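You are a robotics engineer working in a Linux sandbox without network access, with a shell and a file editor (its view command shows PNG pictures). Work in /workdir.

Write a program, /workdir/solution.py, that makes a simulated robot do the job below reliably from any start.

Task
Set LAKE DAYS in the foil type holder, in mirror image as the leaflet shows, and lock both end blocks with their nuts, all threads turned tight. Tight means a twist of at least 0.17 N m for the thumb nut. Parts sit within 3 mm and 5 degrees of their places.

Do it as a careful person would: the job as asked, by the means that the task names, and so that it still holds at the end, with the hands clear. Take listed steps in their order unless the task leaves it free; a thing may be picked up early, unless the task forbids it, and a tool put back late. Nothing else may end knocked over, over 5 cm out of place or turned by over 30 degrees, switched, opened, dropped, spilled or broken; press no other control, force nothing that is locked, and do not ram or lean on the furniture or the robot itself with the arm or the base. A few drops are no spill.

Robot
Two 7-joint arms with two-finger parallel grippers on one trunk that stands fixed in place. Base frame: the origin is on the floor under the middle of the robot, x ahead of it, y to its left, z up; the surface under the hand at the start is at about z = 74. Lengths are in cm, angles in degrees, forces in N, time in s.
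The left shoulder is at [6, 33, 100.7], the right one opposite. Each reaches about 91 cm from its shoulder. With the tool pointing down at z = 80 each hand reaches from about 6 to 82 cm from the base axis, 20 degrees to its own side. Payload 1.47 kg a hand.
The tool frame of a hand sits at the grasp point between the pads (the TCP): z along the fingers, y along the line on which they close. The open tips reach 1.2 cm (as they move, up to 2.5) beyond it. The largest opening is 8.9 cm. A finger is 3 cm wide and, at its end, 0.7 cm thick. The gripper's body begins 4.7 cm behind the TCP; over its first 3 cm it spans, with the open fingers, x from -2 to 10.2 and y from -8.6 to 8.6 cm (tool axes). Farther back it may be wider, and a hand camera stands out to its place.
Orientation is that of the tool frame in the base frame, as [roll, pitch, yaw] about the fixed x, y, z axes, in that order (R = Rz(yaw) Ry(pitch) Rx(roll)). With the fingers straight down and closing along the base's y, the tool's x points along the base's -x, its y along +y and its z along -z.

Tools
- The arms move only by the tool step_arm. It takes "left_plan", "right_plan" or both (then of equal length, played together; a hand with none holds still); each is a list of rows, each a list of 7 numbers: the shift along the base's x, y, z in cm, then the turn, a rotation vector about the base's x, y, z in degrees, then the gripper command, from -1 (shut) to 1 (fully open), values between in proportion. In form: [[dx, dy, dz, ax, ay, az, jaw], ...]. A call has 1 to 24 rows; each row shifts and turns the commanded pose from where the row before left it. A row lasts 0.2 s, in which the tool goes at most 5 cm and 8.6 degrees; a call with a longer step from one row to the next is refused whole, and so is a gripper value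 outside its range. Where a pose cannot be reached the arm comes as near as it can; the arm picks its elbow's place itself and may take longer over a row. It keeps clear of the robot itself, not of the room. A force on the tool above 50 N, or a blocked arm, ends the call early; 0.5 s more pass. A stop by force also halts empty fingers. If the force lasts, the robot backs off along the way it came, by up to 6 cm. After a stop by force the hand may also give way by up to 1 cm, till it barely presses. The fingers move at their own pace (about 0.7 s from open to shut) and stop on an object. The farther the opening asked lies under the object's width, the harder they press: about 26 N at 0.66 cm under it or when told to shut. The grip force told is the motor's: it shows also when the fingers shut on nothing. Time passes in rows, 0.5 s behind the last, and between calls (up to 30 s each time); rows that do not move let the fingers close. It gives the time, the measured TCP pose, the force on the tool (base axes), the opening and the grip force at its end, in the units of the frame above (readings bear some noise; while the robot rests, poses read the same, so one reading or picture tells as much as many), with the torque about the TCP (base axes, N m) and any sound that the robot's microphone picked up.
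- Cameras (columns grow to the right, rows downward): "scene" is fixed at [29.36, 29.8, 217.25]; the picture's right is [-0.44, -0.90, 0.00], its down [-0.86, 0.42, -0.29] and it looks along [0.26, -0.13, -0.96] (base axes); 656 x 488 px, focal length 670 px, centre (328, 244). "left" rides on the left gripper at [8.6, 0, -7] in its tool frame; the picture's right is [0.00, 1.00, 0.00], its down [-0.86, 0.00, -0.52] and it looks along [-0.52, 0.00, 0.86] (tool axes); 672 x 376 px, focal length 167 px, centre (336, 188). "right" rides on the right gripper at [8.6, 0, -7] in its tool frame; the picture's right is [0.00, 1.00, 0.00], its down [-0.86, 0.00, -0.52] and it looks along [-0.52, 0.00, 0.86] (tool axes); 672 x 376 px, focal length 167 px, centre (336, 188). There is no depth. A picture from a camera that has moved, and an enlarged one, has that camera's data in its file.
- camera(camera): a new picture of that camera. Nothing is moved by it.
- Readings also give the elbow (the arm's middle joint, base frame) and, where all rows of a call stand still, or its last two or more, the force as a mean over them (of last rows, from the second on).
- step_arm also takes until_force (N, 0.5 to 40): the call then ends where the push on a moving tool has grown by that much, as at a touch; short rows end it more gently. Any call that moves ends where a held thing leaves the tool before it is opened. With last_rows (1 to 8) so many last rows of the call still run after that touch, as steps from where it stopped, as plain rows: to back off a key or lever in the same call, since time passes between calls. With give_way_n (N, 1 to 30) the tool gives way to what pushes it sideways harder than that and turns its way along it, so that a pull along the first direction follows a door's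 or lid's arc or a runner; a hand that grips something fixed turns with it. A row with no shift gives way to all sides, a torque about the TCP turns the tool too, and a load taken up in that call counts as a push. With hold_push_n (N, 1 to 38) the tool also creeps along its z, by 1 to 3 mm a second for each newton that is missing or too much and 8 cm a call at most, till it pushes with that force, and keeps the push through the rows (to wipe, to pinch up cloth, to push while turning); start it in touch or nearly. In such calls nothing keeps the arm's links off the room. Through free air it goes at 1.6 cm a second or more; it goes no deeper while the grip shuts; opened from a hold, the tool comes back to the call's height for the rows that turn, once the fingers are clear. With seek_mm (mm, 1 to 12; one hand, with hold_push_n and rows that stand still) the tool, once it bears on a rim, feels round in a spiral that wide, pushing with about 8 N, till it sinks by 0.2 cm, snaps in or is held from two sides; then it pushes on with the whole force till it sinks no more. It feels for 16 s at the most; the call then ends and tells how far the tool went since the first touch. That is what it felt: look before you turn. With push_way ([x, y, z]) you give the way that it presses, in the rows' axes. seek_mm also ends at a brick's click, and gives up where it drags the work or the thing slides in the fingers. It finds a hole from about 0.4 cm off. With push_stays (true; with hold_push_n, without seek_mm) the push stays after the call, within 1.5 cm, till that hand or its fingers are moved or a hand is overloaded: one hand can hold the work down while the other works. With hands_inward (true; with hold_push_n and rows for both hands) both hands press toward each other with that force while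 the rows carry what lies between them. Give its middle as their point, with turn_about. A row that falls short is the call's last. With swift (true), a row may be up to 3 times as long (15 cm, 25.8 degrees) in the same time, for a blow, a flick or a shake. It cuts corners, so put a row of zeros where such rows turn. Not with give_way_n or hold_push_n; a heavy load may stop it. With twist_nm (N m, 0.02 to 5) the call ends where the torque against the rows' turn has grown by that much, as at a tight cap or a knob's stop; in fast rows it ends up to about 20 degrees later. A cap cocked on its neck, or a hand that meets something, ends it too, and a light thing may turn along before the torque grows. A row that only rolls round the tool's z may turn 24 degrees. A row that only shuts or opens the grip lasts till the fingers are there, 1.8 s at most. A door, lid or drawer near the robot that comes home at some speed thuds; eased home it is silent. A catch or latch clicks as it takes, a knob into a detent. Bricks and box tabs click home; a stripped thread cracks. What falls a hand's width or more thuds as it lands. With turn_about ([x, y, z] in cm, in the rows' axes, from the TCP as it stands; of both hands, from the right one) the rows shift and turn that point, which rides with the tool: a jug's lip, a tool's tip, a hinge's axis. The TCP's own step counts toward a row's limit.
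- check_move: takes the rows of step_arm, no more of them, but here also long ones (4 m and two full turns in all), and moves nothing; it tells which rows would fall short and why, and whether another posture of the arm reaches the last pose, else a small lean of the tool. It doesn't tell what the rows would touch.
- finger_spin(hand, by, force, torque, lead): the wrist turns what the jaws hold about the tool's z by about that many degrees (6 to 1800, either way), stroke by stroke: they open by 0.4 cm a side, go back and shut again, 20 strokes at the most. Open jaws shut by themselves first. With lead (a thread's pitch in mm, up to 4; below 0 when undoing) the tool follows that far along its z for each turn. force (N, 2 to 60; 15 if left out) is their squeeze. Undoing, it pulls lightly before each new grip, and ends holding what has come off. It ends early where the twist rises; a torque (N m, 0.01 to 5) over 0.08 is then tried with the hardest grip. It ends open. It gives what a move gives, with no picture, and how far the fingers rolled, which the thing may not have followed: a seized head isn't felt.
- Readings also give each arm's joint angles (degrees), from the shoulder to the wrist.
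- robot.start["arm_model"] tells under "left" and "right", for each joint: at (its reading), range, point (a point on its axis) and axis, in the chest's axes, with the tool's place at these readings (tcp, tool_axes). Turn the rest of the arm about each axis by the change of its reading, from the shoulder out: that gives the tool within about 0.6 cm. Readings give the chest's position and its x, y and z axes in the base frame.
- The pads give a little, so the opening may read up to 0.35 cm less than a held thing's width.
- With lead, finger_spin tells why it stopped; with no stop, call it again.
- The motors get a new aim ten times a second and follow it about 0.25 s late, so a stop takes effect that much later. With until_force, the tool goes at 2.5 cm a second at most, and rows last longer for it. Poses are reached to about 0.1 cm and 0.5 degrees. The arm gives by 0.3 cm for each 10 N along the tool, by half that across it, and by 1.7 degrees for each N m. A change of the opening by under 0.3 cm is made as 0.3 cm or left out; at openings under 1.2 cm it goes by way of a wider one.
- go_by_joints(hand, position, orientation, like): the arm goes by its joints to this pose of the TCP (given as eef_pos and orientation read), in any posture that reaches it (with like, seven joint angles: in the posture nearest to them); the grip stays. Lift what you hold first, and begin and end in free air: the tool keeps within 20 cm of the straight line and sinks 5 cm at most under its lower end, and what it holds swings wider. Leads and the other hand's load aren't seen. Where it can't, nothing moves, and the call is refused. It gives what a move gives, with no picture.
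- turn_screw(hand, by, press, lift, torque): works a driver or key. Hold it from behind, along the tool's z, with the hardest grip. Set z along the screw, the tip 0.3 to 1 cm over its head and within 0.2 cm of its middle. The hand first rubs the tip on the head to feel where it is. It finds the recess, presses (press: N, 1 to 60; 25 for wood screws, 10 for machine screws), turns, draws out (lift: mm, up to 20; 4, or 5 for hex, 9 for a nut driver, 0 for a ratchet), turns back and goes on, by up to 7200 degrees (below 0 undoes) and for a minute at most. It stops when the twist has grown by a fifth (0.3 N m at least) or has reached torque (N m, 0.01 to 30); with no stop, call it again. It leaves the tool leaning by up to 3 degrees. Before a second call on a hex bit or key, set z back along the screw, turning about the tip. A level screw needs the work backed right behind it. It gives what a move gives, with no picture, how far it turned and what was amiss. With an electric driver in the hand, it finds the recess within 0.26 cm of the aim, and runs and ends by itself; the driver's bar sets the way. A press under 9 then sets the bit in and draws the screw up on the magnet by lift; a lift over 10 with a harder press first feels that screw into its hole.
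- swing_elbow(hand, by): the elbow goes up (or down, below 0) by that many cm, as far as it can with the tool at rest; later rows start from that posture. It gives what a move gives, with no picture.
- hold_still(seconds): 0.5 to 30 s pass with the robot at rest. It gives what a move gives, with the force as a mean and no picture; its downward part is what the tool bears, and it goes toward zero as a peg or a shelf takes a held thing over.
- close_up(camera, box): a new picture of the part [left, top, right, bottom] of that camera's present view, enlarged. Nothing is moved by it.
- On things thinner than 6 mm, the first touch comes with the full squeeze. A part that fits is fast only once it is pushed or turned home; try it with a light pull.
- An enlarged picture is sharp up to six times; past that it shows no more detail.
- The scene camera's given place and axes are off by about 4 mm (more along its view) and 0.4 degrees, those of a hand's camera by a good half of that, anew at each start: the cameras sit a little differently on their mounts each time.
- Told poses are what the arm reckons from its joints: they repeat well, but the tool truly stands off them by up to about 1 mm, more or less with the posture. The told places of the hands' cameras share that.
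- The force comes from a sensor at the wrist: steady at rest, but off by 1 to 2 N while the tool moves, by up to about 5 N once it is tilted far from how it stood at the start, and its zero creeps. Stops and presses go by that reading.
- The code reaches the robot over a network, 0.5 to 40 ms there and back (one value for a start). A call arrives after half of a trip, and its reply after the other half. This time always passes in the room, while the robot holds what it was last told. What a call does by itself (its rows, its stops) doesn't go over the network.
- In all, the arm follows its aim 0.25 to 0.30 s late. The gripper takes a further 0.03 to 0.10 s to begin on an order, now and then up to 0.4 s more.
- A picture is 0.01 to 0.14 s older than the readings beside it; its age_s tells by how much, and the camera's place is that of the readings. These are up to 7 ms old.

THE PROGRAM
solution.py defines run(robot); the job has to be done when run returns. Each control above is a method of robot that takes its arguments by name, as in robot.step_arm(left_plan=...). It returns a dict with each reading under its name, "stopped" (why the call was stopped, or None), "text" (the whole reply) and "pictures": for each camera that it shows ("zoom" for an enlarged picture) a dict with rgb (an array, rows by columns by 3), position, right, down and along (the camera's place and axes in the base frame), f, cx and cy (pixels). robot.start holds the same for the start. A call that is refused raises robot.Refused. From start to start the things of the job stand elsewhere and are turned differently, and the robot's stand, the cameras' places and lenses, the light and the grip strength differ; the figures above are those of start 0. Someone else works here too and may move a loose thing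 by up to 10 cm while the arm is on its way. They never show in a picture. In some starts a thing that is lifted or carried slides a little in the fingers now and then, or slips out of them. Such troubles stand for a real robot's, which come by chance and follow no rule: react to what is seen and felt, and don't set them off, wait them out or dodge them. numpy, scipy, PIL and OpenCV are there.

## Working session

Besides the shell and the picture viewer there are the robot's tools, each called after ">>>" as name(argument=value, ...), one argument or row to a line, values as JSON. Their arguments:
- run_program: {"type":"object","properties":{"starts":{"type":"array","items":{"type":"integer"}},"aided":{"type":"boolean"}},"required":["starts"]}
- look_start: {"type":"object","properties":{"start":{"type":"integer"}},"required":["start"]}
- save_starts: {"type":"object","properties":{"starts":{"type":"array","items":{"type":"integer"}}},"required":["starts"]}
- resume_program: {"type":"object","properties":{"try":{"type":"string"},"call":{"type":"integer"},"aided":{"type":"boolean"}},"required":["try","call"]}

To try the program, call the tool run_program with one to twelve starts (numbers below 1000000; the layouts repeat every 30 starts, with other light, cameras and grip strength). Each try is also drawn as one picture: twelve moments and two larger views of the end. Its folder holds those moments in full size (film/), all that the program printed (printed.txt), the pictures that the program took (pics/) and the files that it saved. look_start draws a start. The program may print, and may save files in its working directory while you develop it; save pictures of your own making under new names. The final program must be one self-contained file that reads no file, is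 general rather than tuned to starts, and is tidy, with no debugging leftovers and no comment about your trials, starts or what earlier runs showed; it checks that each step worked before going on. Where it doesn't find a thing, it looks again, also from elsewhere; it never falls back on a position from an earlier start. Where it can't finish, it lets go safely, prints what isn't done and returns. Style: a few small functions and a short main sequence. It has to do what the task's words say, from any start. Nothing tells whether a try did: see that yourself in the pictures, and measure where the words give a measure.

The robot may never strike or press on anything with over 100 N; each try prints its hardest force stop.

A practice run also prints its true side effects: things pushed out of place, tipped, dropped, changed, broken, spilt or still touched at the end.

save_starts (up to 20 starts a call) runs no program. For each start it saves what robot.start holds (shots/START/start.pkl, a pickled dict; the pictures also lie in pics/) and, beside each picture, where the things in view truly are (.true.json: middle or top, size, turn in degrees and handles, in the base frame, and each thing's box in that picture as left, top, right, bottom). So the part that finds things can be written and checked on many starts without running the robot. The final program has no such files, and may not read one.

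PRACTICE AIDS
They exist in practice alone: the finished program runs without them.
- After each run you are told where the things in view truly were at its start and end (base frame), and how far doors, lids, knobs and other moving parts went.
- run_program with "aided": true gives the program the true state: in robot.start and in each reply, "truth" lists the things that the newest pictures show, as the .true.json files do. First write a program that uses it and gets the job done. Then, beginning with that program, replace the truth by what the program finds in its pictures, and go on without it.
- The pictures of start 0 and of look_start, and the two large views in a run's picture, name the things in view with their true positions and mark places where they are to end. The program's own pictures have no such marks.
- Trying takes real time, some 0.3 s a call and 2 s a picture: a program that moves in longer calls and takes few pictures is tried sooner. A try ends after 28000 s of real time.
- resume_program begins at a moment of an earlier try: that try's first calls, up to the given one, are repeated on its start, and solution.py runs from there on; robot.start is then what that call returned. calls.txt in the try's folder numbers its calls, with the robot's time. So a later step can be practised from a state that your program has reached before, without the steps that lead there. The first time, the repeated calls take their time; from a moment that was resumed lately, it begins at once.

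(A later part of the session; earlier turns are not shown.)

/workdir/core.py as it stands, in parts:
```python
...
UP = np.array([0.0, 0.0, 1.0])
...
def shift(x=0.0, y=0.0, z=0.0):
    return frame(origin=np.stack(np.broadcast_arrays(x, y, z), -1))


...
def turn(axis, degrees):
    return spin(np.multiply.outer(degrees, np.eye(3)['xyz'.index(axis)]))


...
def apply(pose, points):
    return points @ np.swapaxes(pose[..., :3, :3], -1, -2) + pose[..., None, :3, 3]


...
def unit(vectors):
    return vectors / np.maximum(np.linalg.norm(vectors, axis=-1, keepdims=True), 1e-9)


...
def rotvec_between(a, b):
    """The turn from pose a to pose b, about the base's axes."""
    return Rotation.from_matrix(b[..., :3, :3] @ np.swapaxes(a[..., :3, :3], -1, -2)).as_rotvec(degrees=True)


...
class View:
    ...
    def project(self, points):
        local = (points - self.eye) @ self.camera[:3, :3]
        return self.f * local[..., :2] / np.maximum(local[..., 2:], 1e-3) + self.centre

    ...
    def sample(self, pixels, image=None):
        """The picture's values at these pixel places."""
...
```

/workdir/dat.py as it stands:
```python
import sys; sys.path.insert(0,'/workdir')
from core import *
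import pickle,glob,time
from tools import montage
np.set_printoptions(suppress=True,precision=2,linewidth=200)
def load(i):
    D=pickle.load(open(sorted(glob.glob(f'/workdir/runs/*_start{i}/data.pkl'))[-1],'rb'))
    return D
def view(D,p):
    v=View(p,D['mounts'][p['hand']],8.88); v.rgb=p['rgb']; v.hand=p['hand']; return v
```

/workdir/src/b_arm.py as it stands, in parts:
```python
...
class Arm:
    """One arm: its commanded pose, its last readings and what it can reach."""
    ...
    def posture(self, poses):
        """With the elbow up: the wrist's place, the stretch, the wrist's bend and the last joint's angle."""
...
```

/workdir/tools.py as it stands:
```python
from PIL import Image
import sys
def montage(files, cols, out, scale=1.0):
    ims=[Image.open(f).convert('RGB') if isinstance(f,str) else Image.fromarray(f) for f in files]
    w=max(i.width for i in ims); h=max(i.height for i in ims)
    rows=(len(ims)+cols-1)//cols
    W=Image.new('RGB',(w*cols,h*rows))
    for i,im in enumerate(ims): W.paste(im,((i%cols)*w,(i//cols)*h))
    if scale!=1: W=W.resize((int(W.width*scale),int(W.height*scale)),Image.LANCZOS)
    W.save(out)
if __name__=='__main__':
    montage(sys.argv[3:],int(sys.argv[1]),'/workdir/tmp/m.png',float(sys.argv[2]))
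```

>>> run_program(
  starts=[8,15,17,18,19,22,23,27,3,11],
  aided=true,
)

```text
start 8: the program ran to its end; ended at 155 s after 129 calls; force stops 0; side effects: none; picture: runs/011_start8/film.png
truly, at the start (base frame, cm): letter l type middle [63.6, 38.7, 76.4], turned -120.0 degrees; letter a type middle [47.5, -26.9, 75.8], turned 128.0 degrees; letter k type middle [68.2, 23.7, 76.4], turned 59.0 degrees; letter e type middle [64.6, -25.2, 76.8], turned 143.0 degrees; word space middle [51.9, -4.7, 76.2], turned -165.0 degrees; letter d type middle [50.7, 37.2, 76.4], turned -144.0 degrees; letter a type middle [49.3, 26.9, 76.4], turned -81.0 degrees; letter y type middle [67.9, -42.5, 76.4], turned -31.0 degrees; letter s type middle [75.1, -41.1, 76.4], turned -176.0 degrees; end block middle [72.5, -33.4, 76.5], turned -90.0 degrees; end block middle [72.5, 32.6, 76.5], turned -90.0 degrees; thumb nut middle [48.2, -15.7, 75.3], turned 32.0 degrees; thumb nut middle [72.2, 39.9, 75.8], turned 70.0 degrees; letter n type middle [55.8, 26.0, 76.8], turned -90.0 degrees; letter f type middle [62.2, 20.2, 76.8], turned -90.0 degrees; type holder middle [65.2, -1.5, 77.0], turned -90.0 degrees
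truly, at the end (base frame, cm): letter l type middle [63.6, 38.7, 76.4], turned -120.0 degrees; letter a type middle [47.5, -26.9, 75.8], turned 128.0 degrees; letter k type middle [68.2, 23.7, 76.4], turned 59.0 degrees; letter e type middle [64.6, -25.2, 76.8], turned 143.0 degrees; word space middle [51.9, -4.7, 76.2], turned -165.0 degrees; letter d type middle [50.7, 37.2, 76.4], turned -144.0 degrees; letter a type middle [49.3, 26.9, 76.4], turned -81.0 degrees; letter y type middle [67.9, -42.5, 76.4], turned -31.0 degrees; letter s type middle [75.1, -41.1, 76.4], turned -176.0 degrees; end block middle [72.5, -33.4, 76.5], turned -90.0 degrees; end block middle [72.5, 32.6, 76.5], turned -90.0 degrees; thumb nut middle [48.2, -15.7, 75.3], turned 32.0 degrees; thumb nut middle [72.2, 39.9, 75.8], turned 70.0 degrees; letter r type middle [55.8, -34.8, 76.8], turned -90.0 degrees; letter n type middle [55.8, 26.0, 76.8], turned -90.0 degrees
truly, parts that move: pick-up locker 13 door turns from 0 (shut) to 100 (open) degrees: 0 at the start, 0 to 0 on the way, 0 at the end; pick-up locker 17 door turns from 0 (shut) to 100 (open) degrees: 0 at the start, 0 to 0 on the way, 0 at the end
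left [ 0.16 -0.2   0.02] [-0.01  0.06  0.01] [59.99 -1.57 76.69] -89.99 0.73
right [0.25 0.23 0.63] [-0.04  0.05  0.  ] [60.11 -1.4  76.79] -89.93 0.78
sim 155.1 real 323 67 {'step_arm': 224, 'close_up': 91}

start 15: the program ran to its end; ended at 161 s after 123 calls; force stops 0; side effects: none; picture: runs/011_start15/film.png
truly, at the start (base frame, cm): letter l type middle [75.1, 8.0, 76.4], turned 82.0 degrees; letter a type middle [75.4, -49.2, 76.4], turned -54.0 degrees; letter k type middle [64.6, 27.4, 76.4], turned 176.0 degrees; letter e type middle [49.5, -28.3, 76.4], turned 62.0 degrees; word space middle [69.0, -29.5, 76.2], turned -107.0 degrees; letter d type middle [52.2, 1.4, 76.4], turned -133.0 degrees; letter a type middle [52.5, 28.0, 76.4], turned -68.0 degrees; letter y type middle [53.7, -50.3, 76.7], turned 1.0 degrees; letter s type middle [68.1, -49.3, 76.4], turned 61.0 degrees; end block middle [72.5, -43.4, 76.5], turned -90.0 degrees; end block middle [72.5, 22.6, 76.5], turned -90.0 degrees; thumb nut middle [77.5, -42.5, 75.8], turned -4.0 degrees; thumb nut middle [76.5, 15.4, 75.8], turned 40.0 degrees; letter r type middle [55.8, -44.8, 76.8], turned -90.0 degrees; type holder middle [65.2, -11.5, 77.0], turned -90.0 degrees; blue job board middle [75.5, -11.5, 75.0], turned -90.0 degrees
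truly, at the end (base frame, cm): letter l type middle [75.1, 8.0, 76.4], turned 82.0 degrees; letter a type middle [75.4, -49.2, 76.4], turned -54.0 degrees; letter k type middle [64.6, 27.4, 76.4], turned 176.0 degrees; letter e type middle [49.5, -28.3, 76.4], turned 62.0 degrees; word space middle [69.0, -29.5, 76.2], turned -107.0 degrees; letter d type middle [52.2, 1.4, 76.4], turned -133.0 degrees; letter a type middle [52.5, 28.0, 76.4], turned -68.0 degrees; letter y type middle [53.7, -50.3, 76.7], turned 1.0 degrees; letter s type middle [68.1, -49.3, 76.4], turned 61.0 degrees; end block middle [72.5, -43.4, 76.5], turned -90.0 degrees; end block middle [72.5, 22.6, 76.5], turned -90.0 degrees; thumb nut middle [77.5, -42.5, 75.8], turned -4.0 degrees; thumb nut middle [76.5, 15.4, 75.8], turned 40.0 degrees; letter r type middle [55.8, -44.8, 76.8], turned -90.0 degrees
truly, parts that move: pick-up locker 13 door turns from 0 (shut) to 100 (open) degrees: 0 at the start, 0 to 0 on the way, 0 at the end
.   0.03 0.27] [-0.03 -0.   -0.13] [ 59.94 -11.51  76.66] -89.99 0.68
right [-0.25 -0.08  0.05] [-0.03  0.04  0.2 ] [ 60.   -11.41  76.79] -89.99 0.72
travel failed right [ 53.7  -66.32  81.27] [ 51.51 -64.55  82.83] None
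travel failed right [ 54.69 -64.17  81.41] [ 51.86 -63.42  84.07] None
no view ('letter y type', (53.7, -50.3, 76.7)) [-0.   -0.71  0.71]
travel failed right [ 72.38 -56.72  86.3 ] [ 69.57 -55.92  88.99] None
travel failed right [ 70.32 -57.58  86.3 ] [ 67.44 -56.81  88.98] None
no view ('letter s type', (68.1, -49.3, 76.4)) [0. 0. 1.]
travel failed right [ 77.14 -53.22  82.62] [ 74.32 -52.46  85.29] None
travel failed right [ 73.59 -53.84  84.3 ] [ 70.77 -53.16  87.1 ] None
no view ('letter s type', (68.1, -49.3, 76.4)) [0.62 0.15 0.77]
travel failed right [ 70.28 -51.68  86.4 ] [ 67.42 -50.95  89.12] None
travel failed right [ 72.5  -51.97  86.4 ] [ 69.65 -51.23  89.13] None
no view ('end block', (72.5, -43.4, 76.5)) [0. 0. 1.]
travel failed right [ 72.59 -58.02  81.21] [ 69.72 -57.32  83.9 ] None
travel failed right [ 73.93 -57.41  81.21] [ 71.05 -56.72  83.9 ] None
no view ('end block', (72.5, -43.4, 76.5)) [ 0.13 -0.63  0.77]
travel failed right [ 76.76 -49.3   84.02] [ 73.9  -48.59  86.77] None
travel failed right [ 79.34 -51.07  85.94] [ 76.47 -50.36  88.65] None
no view ('thumb nut', (77.5, -42.5, 75.8)) [0. 0. 1.]
travel failed right [ 82.51 -39.78  82.37] [ 79.64 -39.08  85.04] None
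travel failed right [ 85.8  -42.86  84.65] [ 82.87 -42.21  87.41] None
no view ('thumb nut', (77.5, -42.5, 75.8)) [0.46 0.45 0.77]
travel failed right [ 61.86 -50.86  86.7 ] [ 59.01 -50.23  89.46] None
travel failed right [ 60.08 -52.22  86.7 ] [ 57.2  -51.5   89.47] None
no view ('letter r type', (55.8, -44.8, 76.8)) [0. 0. 1.]
travel failed right [ 69.33 -47.65  84.7 ] [ 66.48 -46.94  87.38] None
travel failed right [ 69.66 -48.3   84.7 ] [ 66.82 -47.63  87.45] None
no view ('letter r type', (55.8, -44.8, 76.8)) [0.59 0.24 0.77]
travel failed right [ 75.5  -20.07  84.9 ] [ 72.65 -19.39  87.58] None
travel failed right [ 73.28 -19.78  84.9 ] [ 70.35 -19.12  87.65] None
no view ('blue job board', (75.5, -11.5, 75.0)) [0. 0. 1.]
travel failed right [78.82 -9.33 81.  ] [75.94 -8.67 83.75] None
travel failed right [ 77.35 -10.88  81.  ] [ 74.47 -10.23  83.71] None
no view ('blue job board', (75.5, -11.5, 75.0)) [0.4  0.5  0.77]
travel failed right [ 34.   -50.01 100.71] [ 31.07 -49.4  103.37] None
sim 160.9 real 301 53 {'step_arm': 220, 'close_up': 74}

start 17: the program ran to its end; ended at 155 s after 123 calls; force stops 0; side effects: none; picture: runs/011_start17/film.png
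truly, at the start (base frame, cm): letter l type middle [77.2, 34.5, 76.4], turned 104.0 degrees; letter a type middle [55.5, -8.8, 76.4], turned -68.0 degrees; letter k type middle [63.0, 28.0, 76.8], turned -52.0 degrees; letter e type middle [83.1, -41.9, 76.4], turned 57.0 degrees; word space middle [52.4, -31.0, 74.6], turned 4.0 degrees; letter d type middle [57.4, 5.2, 76.4], turned -29.0 degrees; letter a type middle [59.1, 34.9, 76.4], turned 125.0 degrees; letter y type middle [73.4, -45.7, 76.4], turned 177.0 degrees; letter s type middle [50.5, -16.7, 75.2], turned -95.0 degrees; end block middle [77.5, -38.4, 76.5], turned -90.0 degrees; end block middle [77.5, 27.6, 76.5], turned -90.0 degrees; thumb nut middle [80.3, -24.0, 75.8], turned -105.0 degrees; thumb nut middle [54.2, 23.8, 75.8], turned 48.0 degrees; letter n type middle [60.8, 21.0, 76.8], turned -90.0 degrees; type holder middle [70.2, -6.5, 77.0], turned -90.0 degrees; letter f type middle [67.2, 15.2, 76.8], turned -90.0 degrees
truly, at the end (base frame, cm): letter l type middle [77.2, 34.5, 76.4], turned 104.0 degrees; letter a type middle [55.5, -8.8, 76.4], turned -68.0 degrees; letter k type middle [63.0, 28.0, 76.8], turned -52.0 degrees; letter e type middle [83.1, -41.9, 76.4], turned 57.0 degrees; word space middle [52.4, -31.0, 74.6], turned 4.0 degrees; letter d type middle [57.4, 5.2, 76.4], turned -29.0 degrees; letter a type middle [59.1, 34.9, 76.4], turned 125.0 degrees; letter y type middle [73.4, -45.7, 76.4], turned 177.0 degrees; letter s type middle [50.5, -16.7, 75.2], turned -95.0 degrees; end block middle [77.5, -38.4, 76.5], turned -90.0 degrees; end block middle [77.5, 27.6, 76.5], turned -90.0 degrees; thumb nut middle [80.3, -24.0, 75.8], turned -105.0 degrees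; thumb nut middle [54.2, 23.8, 75.8], turned 48.0 degrees; letter r type middle [60.8, -39.8, 76.8], turned -90.0 degrees
truly, parts that move: pick-up locker 13 door turns from 0 (shut) to 100 (open) degrees: 0 at the start, 0 to 0 on the way, 0 at the end; pick-up locker 17 door turns from 0 (shut) to 100 (open) degrees: 0 at the start, 0 to 0 on the way, 0 at the end
left [ 0.09 -0.09  0.4 ] [-0.03 -0.09 -0.32] [65.08 -6.54 76.67] -89.83 0.67
right [ 0.12 -0.15 -0.6 ] [-0.01 -0.04 -0.18] [65.01 -6.53 76.83] -89.93 0.77
sim 154.6 real 320 64 {'step_arm': 223, 'close_up': 90}

start 18: the program ran to its end; ended at 159 s after 131 calls; force stops 0; side effects: none; picture: runs/011_start18/film.png
truly, at the start (base frame, cm): letter l type middle [66.5, 43.8, 76.4], turned 37.0 degrees; letter a type middle [72.0, -14.2, 76.4], turned 97.0 degrees; letter k type middle [47.1, 29.7, 75.2], turned 27.0 degrees; letter e type middle [46.4, -29.7, 75.2], turned 110.0 degrees; word space middle [49.8, -9.1, 76.2], turned 77.0 degrees; letter d type middle [75.2, 29.4, 76.4], turned -61.0 degrees; letter a type middle [46.3, 34.8, 75.1], turned 91.0 degrees; letter y type middle [60.6, -31.8, 76.8], turned -120.0 degrees; letter s type middle [49.4, -0.5, 76.4], turned 121.0 degrees; end block middle [72.5, -28.4, 76.5], turned -90.0 degrees; end block middle [72.5, 37.6, 76.5], turned -90.0 degrees; thumb nut middle [67.7, -24.6, 75.8], turned 149.0 degrees; thumb nut middle [59.5, 47.5, 75.2], turned 166.0 degrees; letter n type middle [55.8, 31.0, 76.8], turned -90.0 degrees; letter f type middle [62.2, 25.2, 76.8], turned -90.0 degrees; type holder middle [65.1, 3.5, 77.0], turned -90.0 degrees
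truly, at the end (base frame, cm): letter l type middle [66.5, 43.8, 76.4], turned 37.0 degrees; letter a type middle [72.0, -14.2, 76.4], turned 97.0 degrees; letter k type middle [47.1, 29.7, 75.2], turned 27.0 degrees; letter e type middle [46.4, -29.7, 75.2], turned 110.0 degrees; word space middle [49.8, -9.1, 76.2], turned 77.0 degrees; letter d type middle [75.2, 29.4, 76.4], turned -61.0 degrees; letter a type middle [46.3, 34.8, 75.1], turned 91.0 degrees; letter y type middle [60.6, -31.8, 76.8], turned -120.0 degrees; letter s type middle [49.4, -0.5, 76.4], turned 121.0 degrees; end block middle [72.5, -28.4, 76.5], turned -90.0 degrees; end block middle [72.5, 37.6, 76.5], turned -90.0 degrees; thumb nut middle [67.7, -24.6, 75.8], turned 149.0 degrees; thumb nut middle [59.5, 47.5, 75.2], turned 166.0 degrees; letter n type middle [55.8, 31.0, 76.8], turned -90.0 degrees; letter r type middle [55.8, -29.8, 76.8], turned -90.0 degrees; letter f type middle [62.2, 25.2, 76.8], turned -90.0 degrees
left [ 0.13 -0.17 -0.05] [-0.02  0.05 -0.08] [59.92  3.48 76.64] -89.95 0.74
right [-0.03  0.28 -0.4 ] [-0.02 -0.04 -0.09] [60.09  3.5  76.81] -89.96 0.76
sim 159.3 real 329 68 {'step_arm': 228, 'close_up': 93}

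start 19: the program ran to its end; ended at 148 s after 123 calls; force stops 0; side effects: none; picture: runs/011_start19/film.png
truly, at the start (base frame, cm): letter l type middle [59.5, 23.6, 76.8], turned -166.0 degrees; letter a type middle [47.5, -13.1, 75.2], turned 5.0 degrees; letter k type middle [71.2, 25.9, 76.4], turned -139.0 degrees; letter e type middle [56.0, -42.2, 76.4], turned 93.0 degrees; word space middle [47.2, -35.5, 75.0], turned 177.0 degrees; letter d type middle [60.8, 40.4, 76.4], turned 2.0 degrees; letter a type middle [46.4, 25.2, 75.2], turned 55.0 degrees; letter y type middle [53.3, -15.5, 76.4], turned 168.0 degrees; letter s type middle [59.4, -20.9, 76.8], turned 57.0 degrees; end block middle [72.5, -33.4, 76.5], turned -90.0 degrees; end block middle [72.5, 32.6, 76.5], turned -90.0 degrees; thumb nut middle [76.9, -41.5, 75.8], turned -66.0 degrees; thumb nut middle [67.5, 39.2, 75.8], turned 88.0 degrees; type holder middle [65.2, -1.5, 77.0], turned -90.0 degrees; letter r type middle [55.8, -34.8, 76.8], turned -90.0 degrees
truly, at the end (base frame, cm): letter l type middle [59.5, 23.6, 76.8], turned -166.0 degrees; letter a type middle [47.5, -13.1, 75.2], turned 5.0 degrees; letter k type middle [71.2, 25.9, 76.4], turned -139.0 degrees; letter e type middle [56.0, -42.2, 76.4], turned 93.0 degrees; word space middle [47.2, -35.5, 75.0], turned 177.0 degrees; letter d type middle [60.8, 40.4, 76.4], turned 2.0 degrees; letter a type middle [46.4, 25.2, 75.2], turned 55.0 degrees; letter y type middle [53.3, -15.5, 76.4], turned 168.0 degrees; letter s type middle [59.4, -20.9, 76.8], turned 57.0 degrees; end block middle [72.5, -33.4, 76.5], turned -90.0 degrees; end block middle [72.5, 32.6, 76.5], turned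 -90.0 degrees; thumb nut middle [76.9, -41.5, 75.8], turned -66.0 degrees; thumb nut middle [67.5, 39.2, 75.8], turned 88.0 degrees; letter r type middle [55.8, -34.8, 76.8], turned -90.0 degrees; letter n type middle [55.8, 26.0, 76.8], turned -90.0 degrees
truly, parts that move: pick-up locker 13 door turns from 0 (shut) to 100 (open) degrees: 0 at the start, 0 to 0 on the way, 0 at the end
left [ 0.1   0.   -0.41] [-0.03  0.   -0.02] [60.01 -1.53 76.75] -89.95 0.68
right [-0.11 -0.03 -0.01] [-0.01  0.   -0.05] [59.98 -1.5  76.85] -90.03 0.75
sim 147.9 real 310 64 {'step_arm': 215, 'close_up': 88}

start 22: the program ran to its end; ended at 146 s after 123 calls; force stops 0; side effects: none; picture: runs/011_start22/film.png
truly, at the start (base frame, cm): letter l type middle [55.5, 7.7, 76.8], turned -4.0 degrees; letter a type middle [46.5, -41.0, 75.2], turned -1.0 degrees; letter k type middle [47.3, 22.2, 75.7], turned -64.0 degrees; letter e type middle [49.9, -45.0, 76.4], turned -114.0 degrees; word space middle [73.4, -30.2, 76.2], turned 171.0 degrees; letter d type middle [77.7, 10.4, 76.4], turned 122.0 degrees; letter a type middle [53.7, 31.3, 76.4], turned 137.0 degrees; letter y type middle [71.7, -35.8, 76.4], turned 117.0 degrees; letter s type middle [60.8, -53.6, 76.4], turned -164.0 degrees; end block middle [72.5, -43.4, 76.5], turned -90.0 degrees; end block middle [72.5, 22.6, 76.5], turned -90.0 degrees; thumb nut middle [71.7, -52.7, 75.8], turned -16.0 degrees; thumb nut middle [49.2, 1.3, 75.8], turned 152.0 degrees; letter n type middle [55.8, 16.0, 76.8], turned -90.0 degrees; letter f type middle [62.2, 10.2, 76.8], turned -90.0 degrees; type holder middle [65.2, -11.5, 77.0], turned -90.0 degrees
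truly, at the end (base frame, cm): letter l type middle [55.5, 7.7, 76.8], turned -4.0 degrees; letter a type middle [46.5, -41.0, 75.2], turned -1.0 degrees; letter k type middle [47.3, 22.2, 75.7], turned -64.0 degrees; letter e type middle [49.9, -45.0, 76.4], turned -114.0 degrees; word space middle [73.4, -30.2, 76.2], turned 171.0 degrees; letter d type middle [69.3, 12.5, 76.4], turned 119.0 degrees; letter a type middle [53.7, 31.3, 76.4], turned 137.0 degrees; letter y type middle [71.7, -35.8, 76.4], turned 117.0 degrees; letter s type middle [60.8, -53.6, 76.4], turned -164.0 degrees; end block middle [72.5, -43.4, 76.5], turned -90.0 degrees; end block middle [72.5, 22.6, 76.5], turned -90.0 degrees; thumb nut middle [71.7, -52.7, 75.8], turned -16.0 degrees; thumb nut middle [49.2, 1.3, 75.8], turned 152.0 degrees; letter r type middle [55.8, -44.8, 76.8], turned -90.0 degrees
left [-0.08  0.09  0.14] [-0.02 -0.01 -0.06] [ 60.03 -11.56  76.82] -90.0 0.68
right [-0.04  0.28  0.02] [-0.01  0.02 -0.12] [ 59.89 -11.33  76.77] -89.97 0.75
sim 146.4 real 285 64 {'step_arm': 197, 'close_up': 81}

start 23: the program ran to its end; ended at 146 s after 123 calls; force stops 0; side effects: none; picture: runs/011_start23/film.png
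truly, at the start (base frame, cm): letter l type middle [73.5, 20.3, 76.4], turned 130.0 degrees; letter a type middle [71.5, -23.4, 76.4], turned 116.0 degrees; letter k type middle [62.2, 40.5, 76.4], turned -76.0 degrees; letter e type middle [55.0, -22.9, 76.8], turned -81.0 degrees; word space middle [58.9, -26.7, 76.6], turned -118.0 degrees; letter d type middle [56.7, 18.3, 76.8], turned 144.0 degrees; letter a type middle [49.9, 19.9, 76.7], turned -68.0 degrees; letter y type middle [77.1, -21.7, 76.4], turned -16.0 degrees; letter s type middle [50.3, -10.1, 76.4], turned -72.0 degrees; end block middle [72.5, -33.4, 76.5], turned -90.0 degrees; end block middle [72.5, 32.6, 76.5], turned -90.0 degrees; thumb nut middle [77.2, 9.5, 75.8], turned 173.0 degrees; thumb nut middle [77.1, 14.9, 75.8], turned 96.0 degrees; letter r type middle [55.8, -34.8, 76.8], turned -90.0 degrees; letter n type middle [55.8, 26.0, 76.8], turned -90.0 degrees; type holder middle [65.2, -1.5, 77.0], turned -90.0 degrees
truly, at the end (base frame, cm): letter l type middle [73.5, 20.3, 76.4], turned 130.0 degrees; letter a type middle [71.5, -23.4, 76.4], turned 116.0 degrees; letter k type middle [62.2, 40.5, 76.4], turned -76.0 degrees; letter e type middle [55.0, -22.9, 76.8], turned -81.0 degrees; word space middle [58.9, -26.7, 76.6], turned -118.0 degrees; letter d type middle [56.7, 18.3, 76.8], turned 144.0 degrees; letter a type middle [49.9, 19.9, 76.7], turned -68.0 degrees; letter y type middle [77.1, -21.7, 76.4], turned -16.0 degrees; letter s type middle [50.3, -10.1, 76.4], turned -72.0 degrees; end block middle [72.5, -33.4, 76.5], turned -90.0 degrees; end block middle [72.5, 32.6, 76.5], turned -90.0 degrees; thumb nut middle [77.2, 9.5, 75.8], turned 173.0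 degrees; thumb nut middle [77.1, 14.9, 75.8], turned 96.0 degrees; letter r type middle [55.8, -34.8, 76.8], turned -90.0 degrees; letter n type middle [55.8, 26.0, 76.8], turned -90.0 degrees
left [-0.02  0.09 -0.46] [-0.    0.02  0.06] [59.99 -1.47 76.8 ] -89.88 0.74
right [-0.22  0.23 -0.36] [-0.03 -0.05  0.09] [59.99 -1.53 76.74] -90.07 0.79
no view ('foil type leaflet', (93.2, -1.5, 88.5)) [0. 0. 1.]
no view ('foil type leaflet', (93.2, -1.5, 88.5)) [0.58 0.27 0.77]
sim 146.2 real 332 64 {'step_arm': 229, 'close_up': 95}

start 27: the program ran to its end; ended at 156 s after 127 calls; force stops 0; side effects: none; picture: runs/011_start27/film.png
truly, at the start (base frame, cm): letter l type middle [54.1, 38.2, 76.4], turned 102.0 degrees; letter a type middle [61.2, -25.6, 76.8], turned -71.0 degrees; letter k type middle [73.1, 29.2, 76.4], turned -107.0 degrees; letter e type middle [76.5, -38.0, 76.4], turned 102.0 degrees; word space middle [51.0, -22.7, 75.0], turned -86.0 degrees; letter d type middle [52.3, 4.3, 75.7], turned 131.0 degrees; letter a type middle [51.9, 30.4, 75.2], turned -113.0 degrees; letter y type middle [57.8, -9.4, 76.4], turned 52.0 degrees; letter s type middle [73.8, -30.9, 76.1], turned 154.0 degrees; end block middle [77.5, -28.4, 76.5], turned -90.0 degrees; end block middle [77.5, 37.6, 76.5], turned -90.0 degrees; thumb nut middle [72.7, -13.9, 75.8], turned 6.0 degrees; thumb nut middle [54.2, 10.3, 75.8], turned 106.0 degrees; letter r type middle [60.8, -29.8, 76.8], turned -90.0 degrees; letter n type middle [60.8, 31.0, 76.8], turned -90.0 degrees; type holder middle [70.1, 3.5, 77.0], turned -90.0 degrees
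truly, at the end (base frame, cm): letter l type middle [54.1, 38.2, 76.4], turned 102.0 degrees; letter a type middle [61.2, -25.6, 76.8], turned -71.0 degrees; letter k type middle [73.1, 29.2, 76.4], turned -107.0 degrees; letter e type middle [76.5, -38.0, 76.4], turned 102.0 degrees; word space middle [51.0, -22.7, 75.0], turned -86.0 degrees; letter d type middle [52.3, 4.3, 75.7], turned 131.0 degrees; letter a type middle [51.9, 30.4, 75.2], turned -113.0 degrees; letter y type middle [57.8, -9.4, 76.4], turned 52.0 degrees; letter s type middle [73.8, -30.9, 76.1], turned 154.0 degrees; end block middle [77.5, -28.4, 76.5], turned -90.0 degrees; end block middle [77.5, 37.6, 76.5], turned -90.0 degrees; thumb nut middle [72.7, -13.9, 75.8], turned 6.0 degrees; thumb nut middle [54.2, 10.3, 75.8], turned 106.0 degrees; letter n type middle [60.8, 31.0, 76.8], turned -90.0 degrees; letter r type middle [60.8, -29.8, 76.8], turned -90.0 degrees
truly, parts that move: pick-up locker 13 door turns from 0 (shut) to 100 (open) degrees: 0 at the start, 0 to 0 on the way, 0 at the end
left [-0.22 -0.17  0.51] [-0.01 -0.02 -0.  ] [65.1   3.37 76.85] -90.04 0.67
right [ 0.05 -0.02  0.35] [-0.04  0.06  0.09] [65.01  3.48 76.74] -89.99 0.73
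no view ('blue job board', (80.5, 3.5, 75.0)) [ 0.64 -0.    0.77]
sim 156.0 real 341 66 {'step_arm': 243, 'close_up': 90}

start 3: the program ran to its end; ended at 153 s after 129 calls; force stops 0; side effects: none; picture: runs/011_start3/film.png
truly, at the start (base frame, cm): letter l type middle [78.0, 29.1, 76.4], turned -30.0 degrees; letter a type middle [46.5, -35.1, 75.1], turned 47.0 degrees; letter k type middle [72.9, 39.7, 75.2], turned -179.0 degrees; letter e type middle [49.5, -16.1, 76.4], turned 88.0 degrees; word space middle [60.9, -31.0, 76.6], turned -17.0 degrees; letter d type middle [50.9, 4.0, 76.4], turned -115.0 degrees; letter a type middle [57.8, 32.6, 76.4], turned 0.0 degrees; letter y type middle [55.0, -46.5, 76.4], turned -114.0 degrees; letter s type middle [68.2, -27.2, 76.4], turned -37.0 degrees; end block middle [72.5, -38.4, 76.5], turned -90.0 degrees; end block middle [72.5, 27.6, 76.5], turned -90.0 degrees; thumb nut middle [63.2, -48.9, 75.8], turned 21.0 degrees; thumb nut middle [47.8, 16.5, 74.6], turned 16.0 degrees; letter n type middle [55.8, 21.0, 76.8], turned -90.0 degrees; letter f type middle [62.2, 15.2, 76.8], turned -90.0 degrees; type holder middle [65.2, -6.5, 77.0], turned -90.0 degrees
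truly, at the end (base frame, cm): letter l type middle [78.0, 29.1, 76.4], turned -30.0 degrees; letter a type middle [46.5, -35.1, 75.1], turned 47.0 degrees; letter k type middle [72.9, 39.7, 75.2], turned -179.0 degrees; letter e type middle [49.5, -16.1, 76.4], turned 88.0 degrees; word space middle [60.9, -31.0, 76.6], turned -17.0 degrees; letter d type middle [50.9, 4.0, 76.4], turned -115.0 degrees; letter a type middle [57.8, 32.6, 76.4], turned 0.0 degrees; letter y type middle [55.0, -46.5, 76.4], turned -114.0 degrees; letter s type middle [68.2, -27.2, 76.4], turned -37.0 degrees; end block middle [72.5, -38.4, 76.5], turned -90.0 degrees; end block middle [72.5, 27.6, 76.5], turned -90.0 degrees; thumb nut middle [63.2, -48.9, 75.8], turned 21.0 degrees; thumb nut middle [47.8, 16.5, 74.6], turned 16.0 degrees; letter r type middle [55.8, -39.8, 76.8], turned -90.0 degrees; letter n type middle [55.8, 21.0, 76.8], turned -90.0 degrees
left [ 0.2   0.1  -0.05] [-0.04 -0.   -0.14] [60.13 -6.49 76.68] -89.9 0.7
right [ 0.07  0.23 -0.2 ] [-0.03 -0.    0.17] [59.9  -6.43 76.73] -89.93 0.76
sim 153.4 real 349 67 {'step_arm': 243, 'close_up': 98}

start 11: the program ran to its end; ended at 157 s after 131 calls; force stops 0; side effects: none; picture: runs/011_start11/film.png
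truly, at the start (base frame, cm): letter l type middle [51.8, 28.1, 75.2], turned -87.0 degrees; letter a type middle [51.4, 10.8, 75.1], turned -7.0 degrees; letter k type middle [58.3, 38.3, 76.4], turned 103.0 degrees; letter e type middle [64.7, -42.8, 76.4], turned -24.0 degrees; word space middle [75.2, -22.3, 76.2], turned 104.0 degrees; letter d type middle [71.2, 44.1, 75.1], turned 174.0 degrees; letter a type middle [58.5, 20.7, 76.8], turned -180.0 degrees; letter y type middle [68.3, -31.0, 76.8], turned 20.0 degrees; letter s type middle [69.2, -36.1, 76.8], turned 66.0 degrees; end block middle [77.5, -33.4, 76.5], turned -90.0 degrees; end block middle [77.5, 32.6, 76.5], turned -90.0 degrees; thumb nut middle [54.5, -5.7, 75.8], turned 172.0 degrees; thumb nut middle [73.2, 30.9, 75.8], turned -6.0 degrees; letter n type middle [60.8, 26.0, 76.8], turned -90.0 degrees; letter f type middle [67.2, 20.2, 76.8], turned -90.0 degrees; type holder middle [70.2, -1.5, 77.0], turned -90.0 degrees
truly, at the end (base frame, cm): letter l type middle [51.8, 28.1, 75.2], turned -87.0 degrees; letter a type middle [51.4, 10.8, 75.1], turned -7.0 degrees; letter k type middle [58.3, 38.3, 76.4], turned 103.0 degrees; letter e type middle [64.7, -42.8, 76.4], turned -24.0 degrees; word space middle [75.2, -22.3, 76.2], turned 104.0 degrees; letter d type middle [71.2, 44.1, 75.1], turned 174.0 degrees; letter a type middle [58.5, 20.7, 76.8], turned -180.0 degrees; letter y type middle [68.3, -31.0, 76.8], turned 20.0 degrees; letter s type middle [69.2, -36.1, 76.8], turned 66.0 degrees; end block middle [77.5, -33.4, 76.5], turned -90.0 degrees; end block middle [77.5, 32.6, 76.5], turned -90.0 degrees; thumb nut middle [54.5, -5.7, 75.8], turned 172.0 degrees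; thumb nut middle [73.2, 30.9, 75.8], turned -6.0 degrees; letter r type middle [60.8, -34.8, 76.8], turned -90.0 degrees; letter n type middle [60.8, 26.0, 76.8], turned -90.0 degrees
left [0.   0.08 0.39] [-0.03 -0.   -0.07] [64.99 -1.56 76.69] -89.91 0.71
right [-0.05 -0.16  0.12] [-0.02 -0.02 -0.27] [64.96 -1.52 76.77] -89.89 0.71
sim 157.3 real 347 68 {'step_arm': 244, 'close_up': 95}
```

```bash
cd /workdir && python3 -c "
from dat import *
D=load(15)
n=0
for k,(s,ok,goal,pose,j,st,clock,text) in enumerate(D['track']):
    if not ok and n<3:
        n+=1; print(D['track'][k-1][2][:3],'\n',goal[:3],'\n',pose[:3],j,text[:900]); print()
D=load(3)
E=np.array([np.r_[pose[:3,3]-goal[:3,3],rotvec_between(goal,pose)] for s,ok,goal,pose,j,st,clock,text in D['track']]); print(E.mean(0),E.std(0),abs(E).max(0))
"; ls runs/011_start15; tail -32 runs/011_start15/calls.txt | cut -c1-150 | head -5
```

```text
[[ -0.5    0.87   0.    42.98]
 [  0.87   0.5    0.   -57.72]
 [  0.     0.    -1.    84.6 ]] 
 [[  0.     1.     0.    53.7 ]
 [  0.87  -0.     0.5  -66.32]
 [  0.5   -0.    -0.87  81.27]] 
 [[ -0.11   0.99  -0.    51.51]
 [  0.91   0.1    0.4  -64.55]
 [  0.4    0.04  -0.92  82.83]] [-175.2, -75.9, 93.6, 82.7, 80.8, 111.1, -172.5] clock: 115.8
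left_eef_pos: [33.96, 50.08, 100.76]
left_orientation: [-179.8, 0.2, 0.2]
left_ft_force: [-0.2, 0.1, -0.3]
left_torque: [0.0, -0.01, 0.0]
left_finger_gap: 8.88
left_finger_force: 0.1
left_joint angles: [-15.3, -30.2, -13.1, 137.5, -7.2, 72.3, -24.4]
left_elbow: [-4.28, 31.4, 128.58]
right_eef_pos: [51.51, -64.55, 82.83]
right_orientation: [177.4, -23.3, 96.8]
right_ft_force: [-0.7, -0.9, 2.0]
right_torque: [0.03, -0.1, -0.04]
right_finger_gap: 8.88
right_finger_force: 0.0
right_joint angles: [-175.2, -75.9, 93.6, 82.7, 80.8, 111.1, -172.5]
right_elbow: [34.81, -35.81, 107.53]
right hand out of reach, approached as far as the arm can: row 5 (row 5: joint 1 at its end (1 is at the shoulder); short by 0.6 cm and 2.0 degrees)
right joints allow a turn about the tool's z of: [340.0, 0.0]
chest position: [-0.01, 0.0, 100.71]
chest axes: [[1.0, 0.0002, 0.0001], [-0.0002, 1.0, -0.00

[[  0.     1.     0.    53.7 ]
 [  0.87  -0.     0.5  -66.32]
 [  0.5   -0.    -0.87  81.27]] 
 [[ -0.41   0.84  -0.35  54.69]
 [  0.77   0.52   0.35 -64.17]
 [  0.48  -0.13  -0.87  81.41]] 
 [[ -0.26   0.96  -0.11  51.86]
 [  0.89   0.29   0.35 -63.42]
 [  0.36  -0.    -0.93  84.07]] [-175.3, -63.1, 107.5, 80.5, 61.5, 100.2, -175.3] clock: 117.2
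left_eef_pos: [34.0, 50.05, 100.77]
left_orientation: [-179.8, 0.2, 0.1]
left_ft_force: [0.2, 0.3, -0.2]
left_torque: [-0.04, 0.03, 0.01]
left_finger_gap: 8.88
left_finger_force: 0.1
left_joint angles: [-15.3, -30.2, -13.1, 137.4, -7.2, 72.3, -24.4]
left_elbow: [-4.28, 31.4, 128.58]
right_eef_pos: [51.86, -63.42, 84.07]
right_orientation: [-179.7, -21.2, 106.5]
right_ft_force: [-0.7, -0.8, 0.7]
right_torque: [0.06, -0.13, -0.05]
right_finger_gap: 8.88
right_finger_force: 0.1
right_joint angles: [-175.3, -63.1, 107.5, 80.5, 61.5, 100.2, -175.3]
right_elbow: [33.2, -35.79, 112.49]
right hand out of reach, approached as far as the arm can: row 4 (row 4: joint 1, 7 at its end (1 is at the shoulder); short by 0.1 cm and 3.0 degrees)
right joints allow a turn about the tool's z of: [350.0, 0.0]
chest position: [0.0, -0.01, 100.71]
chest axes: [[1.0, 0.0001, 0.0], [-0.0001, 1.0, 0.

[[ -0.41   0.84  -0.35  54.69]
 [  0.77   0.52   0.35 -64.17]
 [  0.48  -0.13  -0.87  81.41]] 
 [[ -0.5    0.87   0.    72.38]
 [  0.87   0.5    0.   -56.72]
 [  0.     0.    -1.    86.3 ]] 
 [[ -0.32   0.91   0.25  69.57]
 [  0.94   0.33  -0.01 -55.92]
 [ -0.09   0.23  -0.97  88.99]] [-155.5, -64.4, 102.1, 81.2, 74.3, 73.9, -163.7] clock: 119.6
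left_eef_pos: [34.0, 50.05, 100.77]
left_orientation: [-179.8, 0.2, 0.1]
left_ft_force: [0.1, 0.0, -0.1]
left_mean force: [0.12, 0.05, -0.13]
left_torque: [0.01, 0.01, 0.01]
left_finger_gap: 8.88
left_finger_force: 0.0
left_joint angles: [-15.3, -30.2, -13.1, 137.4, -7.2, 72.3, -24.4]
left_elbow: [-4.28, 31.4, 128.58]
right_eef_pos: [69.57, -55.92, 88.99]
right_orientation: [166.4, 5.2, 108.5]
right_ft_force: [-0.3, -0.1, 0.8]
right_mean force: [0.38, 0.18, 0.85]
right_torque: [0.02, -0.01, 0.01]
right_finger_gap: 8.88
right_finger_force: 0.2
right_joint angles: [-155.5, -64.4, 102.1, 81.2, 74.3, 73.9, -163.7]
right_elbow: [32.59, -26.51, 112.31]
right joints allow a turn about the tool's z of: [340.0, -10.0]
chest position: [0.0, -0.01, 100.71]
chest axes: [[1.0, 0.0, 0.0], [0.0, 1.0, 0.0], [0.0, 0.0, 1.0]]

[-0.01  0.   -0.   -0.02 -0.02 -0.  ] [0.04 0.04 0.04 0.16 0.16 0.17] [0.09 0.11 0.12 0.4  0.32 0.4 ]
calls.txt
data.pkl
film
film.png
pics
printed.txt
solution.py
92 104.5 s close_up
93 107.5 s step_arm
94 107.6 s close_up
95 109.4 s step_arm
96 109.4 s close_up
```

```bash
cd /workdir && cat > tmp/t_post.py <<'EOF'
from dat import *
import re
class R: pass
d=pickle.load(open('shots/0/start.pkl','rb')); r=R(); r.start=d
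A={s:Arm(r,s) for s in ('left','right')}
for i in (15,8):
    D=load(i); out=[]
    for s,ok,goal,pose,j,st,clock,text in D['track']:
        if s=='left' and i==15: continue
        e=np.array(eval(re.search(s+r'_elbow: (\[.*?\])',text).group(1)))
        w,stretch,bend,roll=A[s].posture(pose); a=unit(w-A[s].shoulder); up=unit(UP-a[2]*a); side=np.cross(up,a)*(1 if s=='left' else -1)
        sw=np.degrees(np.arctan2((e-A[s].shoulder)@side,(e-A[s].shoulder)@up))
        out.append(f"{s[0]} r{roll:.0f}/{A[s].roll_sign*j[6]:.0f} sw{sw:.0f} j1 {j[0]:.0f} st{stretch:.0f}")
    print(i,' | '.join(out[:48]))
print(d['arm_model']['left']['range'],d['arm_model']['right']['range'])
EOF
python3 tmp/t_post.py 2>&1 || PYTHONPATH=/workdir python3 tmp/t_post.py
```

```text
15 r r-31/-4 sw38 j1 -155 st35 | r r-12/-4 sw8 j1 -130 st32 | r r-28/1 sw37 j1 -155 st30 | r r7/18 sw13 j1 -135 st36 | r r-16/-25 sw-13 j1 -145 st48 | r r4/-10 sw-24 j1 -142 st55 | r r-13/-26 sw-35 j1 -169 st61 | r r-15/-33 sw-34 j1 -163 st56 | r r-9/-21 sw-42 j1 -173 st63 | r r-80/-77 sw3 j1 -126 st35 | r r-74/-90 sw-21 j1 -138 st46 | r r-79/-97 sw-29 j1 -152 st54 | r r-79/-90 sw-40 j1 -169 st64 | r r-96/-111 sw-31 j1 -148 st59 | r r-138/-153 sw-19 j1 -147 st47 | r r-122/-134 sw-47 j1 -175 st61 | r r-159/-175 sw-26 j1 -169 st52 | r r-136/-155 sw-73 j1 -175 st61 | r r-144/-175 sw-47 j1 -132 st48 | r r-154/-175 sw-23 j1 -140 st38 | r r-146/-172 sw-78 j1 -175 st55 | r r-150/-175 sw-61 j1 -175 st56 | r r-134/-164 sw-65 j1 -156 st55 | r r-117/-151 sw-67 j1 -151 st53 | r r-86/-116 sw-67 j1 -154 st56 | r r-55/-94 sw-78 j1 -150 st57 | r r-71/-114 sw-74 j1 -140 st52 | r r-89/-128 sw-71 j1 -144 st54 | r r-99/-116 sw-58 j1 -158 st53 | r r-97/-114 sw-58 j1 -159 st53 | r r-81/-113 sw-66 j1 -148 st55 | r r-89/-130 sw-68 j1 -146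 st55 | r r-21/-60 sw-81 j1 -143 st59 | r r-44/-128 sw-74 j1 -141 st56 | r r-154/-176 sw-28 j1 -142 st45 | r r-136/-162 sw-30 j1 -136 st43 | r r-126/-154 sw-38 j1 -145 st49 | r r-107/-139 sw-43 j1 -143 st50 | r r-57/-88 sw-57 j1 -125 st57 | r r-40/-73 sw-60 j1 -121 st56 | r r-19/-48 sw-63 j1 -127 st61 | r r-19/-52 sw-61 j1 -123 st59 | r r-8/-48 sw-53 j1 -89 st35
8 r r-32/-10 sw28 j1 15 st35 | l r-7/-7 sw0 j1 8 st31 | l r3/-1 sw5 j1 3 st27 | l r-24/-22 sw-2 j1 12 st39 | l r2/2 sw-0 j1 1 st45 | l r-15/-17 sw2 j1 12 st57 | l r1/1 sw0 j1 -1 st63 | l r-29/-28 sw-1 j1 2 st44 | l r-8/-7 sw-2 j1 -4 st55 | l r8/6 sw2 j1 2 st48 | l r3/2 sw0 j1 -3 st51 | l r-30/-31 sw0 j1 1 st31 | l r-50/-50 sw0 j1 4 st44 | l r-79/-79 sw-0 j1 14 st35 | l r-78/-78 sw-0 j1 5 st37 | l r-51/-52 sw1 j1 4 st54 | l r-34/-35 sw4 j1 2 st62 | l r-45/-45 sw0 j1 -1 st54 | l r-35/-35 sw1 j1 9 st55 | l r-61/-62 sw0 j1 12 st39 | l r-57/-58 sw3 j1 21 st43 | l r-49/-51 sw2 j1 12 st45 | l r-42/-46 sw6 j1 18 st53 | l r32/23 sw11 j1 -11 st35 | r r3/7 sw4 j1 33 st30 | r r-10/9 sw22 j1 21 st28 | r r20/24 sw4 j1 37 st38 | r r-6/-8 sw-2 j1 24 st46 | r r13/6 sw-13 j1 32 st56 | r r-4/-10 sw-20 j1 6 st63 | r r-62/-58 sw4 j1 19 st31 | r r-45/-50 sw-6 j1 18 st44 | r r-74/-74 sw-1 j1 25 st36 | r r-109/-101 sw7 j1 18 st25 | r r-92/-88 sw3 j1 26 st28 | r r-59/-70 sw-14 j1 30 st48 | r r-51/-64 sw-22 j1 17 st55 | r r-97/-102 sw-6 j1 36 st48 | r r-71/-80 sw-13 j1 35 st54 | r r-69/-76 sw-9 j1 49 st53 | r r-104/-105 sw-1 j1 45 st36 | r r-149/-154 sw-7 j1 32 st47 | r r-92/-106 sw-25 j1 9 st56 | r r-77/-87 sw-33 j1 -4 st63 | r r-89/-99 sw-28 j1 1 st62 | r r-70/-78 sw-26 j1 -10 st64 | r r-98/-108 sw-25 j1 9 st60 | r r-92/-100 sw-27 j1 9 st64
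[[-175.0, 175.0], [-116.0, 118.0], [-175.0, 175.0], [-3.0, 181.0], [-175.0, 175.0], [-95.0, 178.0], [-175.0, 175.0]] [[-175.0, 175.0], [-116.0, 118.0], [-175.0, 175.0], [-3.0, 181.0], [-175.0, 175.0], [-95.0, 178.0], [-175.0, 175.0]]
```

```bash
cd /workdir && cat > tmp/t_post2.py <<'EOF'
from dat import *
for i in range(30):
    d=pickle.load(open(f'shots/{i}/start.pkl','rb')); print(i,np.round(d['left_joint angles']).astype(int).tolist(),np.round(d['right_joint angles']).astype(int).tolist())
for i in (2,3,8,10,11,17,18,19,22,23,27):
    D=load(i); J={s:np.array([t[4] for t in D['track'] if t[0]==s]) for s in ('left','right')}
    print(i,[(J[s].min(0).astype(int).tolist()[:3],J[s].max(0).astype(int).tolist()[:3]) for s in J], np.round(J['right'][-1]).astype(int).tolist())
EOF
export PYTHONPATH=/workdir; python3 tmp/t_post2.py | awk 'NR<=30 && NR%2==0 || NR>30'
```

```text
Traceback (most recent call last):
  File "/workdir/tmp/t_post2.py", line 1, in <module>
    from dat import *
  File "/workdir/dat.py", line 2, in <module>
    from core import *
  File "/workdir/core.py", line 11, in <module>
    import cv2
ModuleNotFoundError: No module named 'cv2'
```

```bash
cd /workdir && python3 tmp/t_post2.py | awk 'NR<=30 && NR%2==0 || NR>30'
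```

```text
1 [46, -27, -38, 124, -17, 78, -166] [38, -7, 4, 112, 0, 76, -139]
3 [38, -23, -17, 128, -7, 74, -156] [59, -24, -21, 117, -8, 85, -140]
5 [61, -21, -22, 119, -8, 81, -138] [80, -32, -48, 126, -24, 78, -138]
7 [40, -13, -14, 117, -3, 76, -152] [90, -44, -54, 121, -35, 89, -135]
9 [37, -23, -16, 126, -6, 77, -156] [-52, -15, 8, 115, 2, 80, 135]
11 [40, -13, -13, 114, -3, 79, -153] [-39, 8, -4, 101, 0, 71, 137]
13 [107, -34, -88, 103, -34, 81, -154] [-51, -16, 16, 121, 4, 75, 143]
15 [-11, 8, -30, 98, 4, 74, 139] [-84, 35, 104, 110, -34, 81, -151]
17 [40, -14, -14, 115, -3, 78, -153] [83, -20, -50, 116, -15, 78, -141]
19 [-54, -15, 8, 120, 2, 75, 134] [86, -22, -51, 113, -17, 81, -140]
21 [36, -25, -16, 122, -7, 82, -157] [43, -9, -14, 113, -2, 75, -150]
23 [61, -27, -23, 121, -10, 84, -138] [82, -28, -47, 115, -20, 86, -140]
25 [37, -22, -15, 120, -6, 81, -156] [83, -17, -51, 118, -14, 73, -142]
27 [36, -26, -16, 122, -7, 82, -157] [83, -21, -50, 117, -16, 77, -141]
29 [-35, 8, -3, 102, 0, 70, 142] [94, -44, -61, 121, -38, 86, -135]
2 [([-15, -41, -19], [30, 53, 12]), ([-5, -44, -54], [39, 65, -5])] [14, -38, -36, 137, -22, 77, -10]
3 [([-18, -42, -18], [28, 61, 12]), ([-17, -40, -24], [17, 62, 10])] [-7, -32, -20, 137, -11, 73, -21]
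8 [([-10, -42, -16], [21, 54, 10]), ([-9, -45, -146], [107, 69, -8])] [107, 36, -147, 137, 20, 76, -50]
10 [([-5, -42, -22], [24, 47, 15]), ([-7, -45, -35], [32, 48, 1])] [-7, -31, -20, 137, -11, 73, -21]
11 [([-3, -32, -28], [35, 61, 8]), ([-34, -30, -8], [8, 64, 36])] [-34, -30, 2, 138, 1, 71, -33]
17 [([-11, -30, -19], [28, 58, 7]), ([-6, -45, -55], [51, 74, -8])] [29, -46, -45, 136, -31, 82, -1]
18 [([-169, -64, 44], [-90, 53, 148]), ([-19, -42, -17], [13, 47, 26])] [-10, -31, -18, 138, -10, 72, -22]
19 [([-37, -41, 5], [10, 62, 34]), ([-5, -45, -36], [35, 65, -5])] [6, -35, -30, 137, -17, 75, -15]
22 [([-10, -40, -17], [23, 64, 19]), ([-31, -35, -15], [6, 62, 16])] [-18, -30, -10, 138, -6, 72, -26]
23 [([4, -44, -31], [35, 65, -2]), ([-7, -45, -35], [33, 66, -4])] [14, -38, -36, 137, -22, 76, -10]
27 [([-19, -29, -12], [18, 59, 23]), ([-12, -37, -35], [38, 68, 0])] [0, -33, -26, 137, -14, 74, -18]
```

```bash
cd /workdir
cat >> dat.py <<'EOF'
SETS=(2,10,8,15,17,18,19,22,23,27,3,11)
def kind_of(name):
    return {'word space':'space','end block':'block','thumb nut':'nut'}.get(name) or (name.split()[1].upper() if name.startswith('letter') else None)
def rectify(v,pose,half,res,img=None):
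    g=np.arange(-half,half+1e-6,res); X,Y=np.meshgrid(g,-g)
    P=apply(pose,np.c_[X.ravel(),Y.ravel(),0*X.ravel()]).reshape(len(g),len(g),3)
    return v.sample(v.project(P),img)
EOF
cat > tmp/t_g1.py <<'EOF'
from dat import *
ims={}
for i in SETS[:6]:
    D=load(i)
    for t in D['truth']:
        k=kind_of(t['name'])
        if k and len(k)==1 and not t['tilt'] and len(ims.get(k,[]))<2:
            ps=[p for p in D['log'] if p['tag']==(t['name'],tuple(t['centre']))]
            if len(ps)==2:
                pose=shift(*t['centre'])@turn('z',t['yaw'])@shift(z=1.2)
                ims.setdefault(k,[]).append([rectify(view(D,p),pose,1.6,0.0125).astype(np.uint8) for p in ps])
montage([ims[k][0][j] for ks in ('LAKED','YSNRF') for j in (0,1) for k in ks],5,'tmp/m.png')
EOF
python3 tmp/t_g1.py
```

```text
(no output)
```

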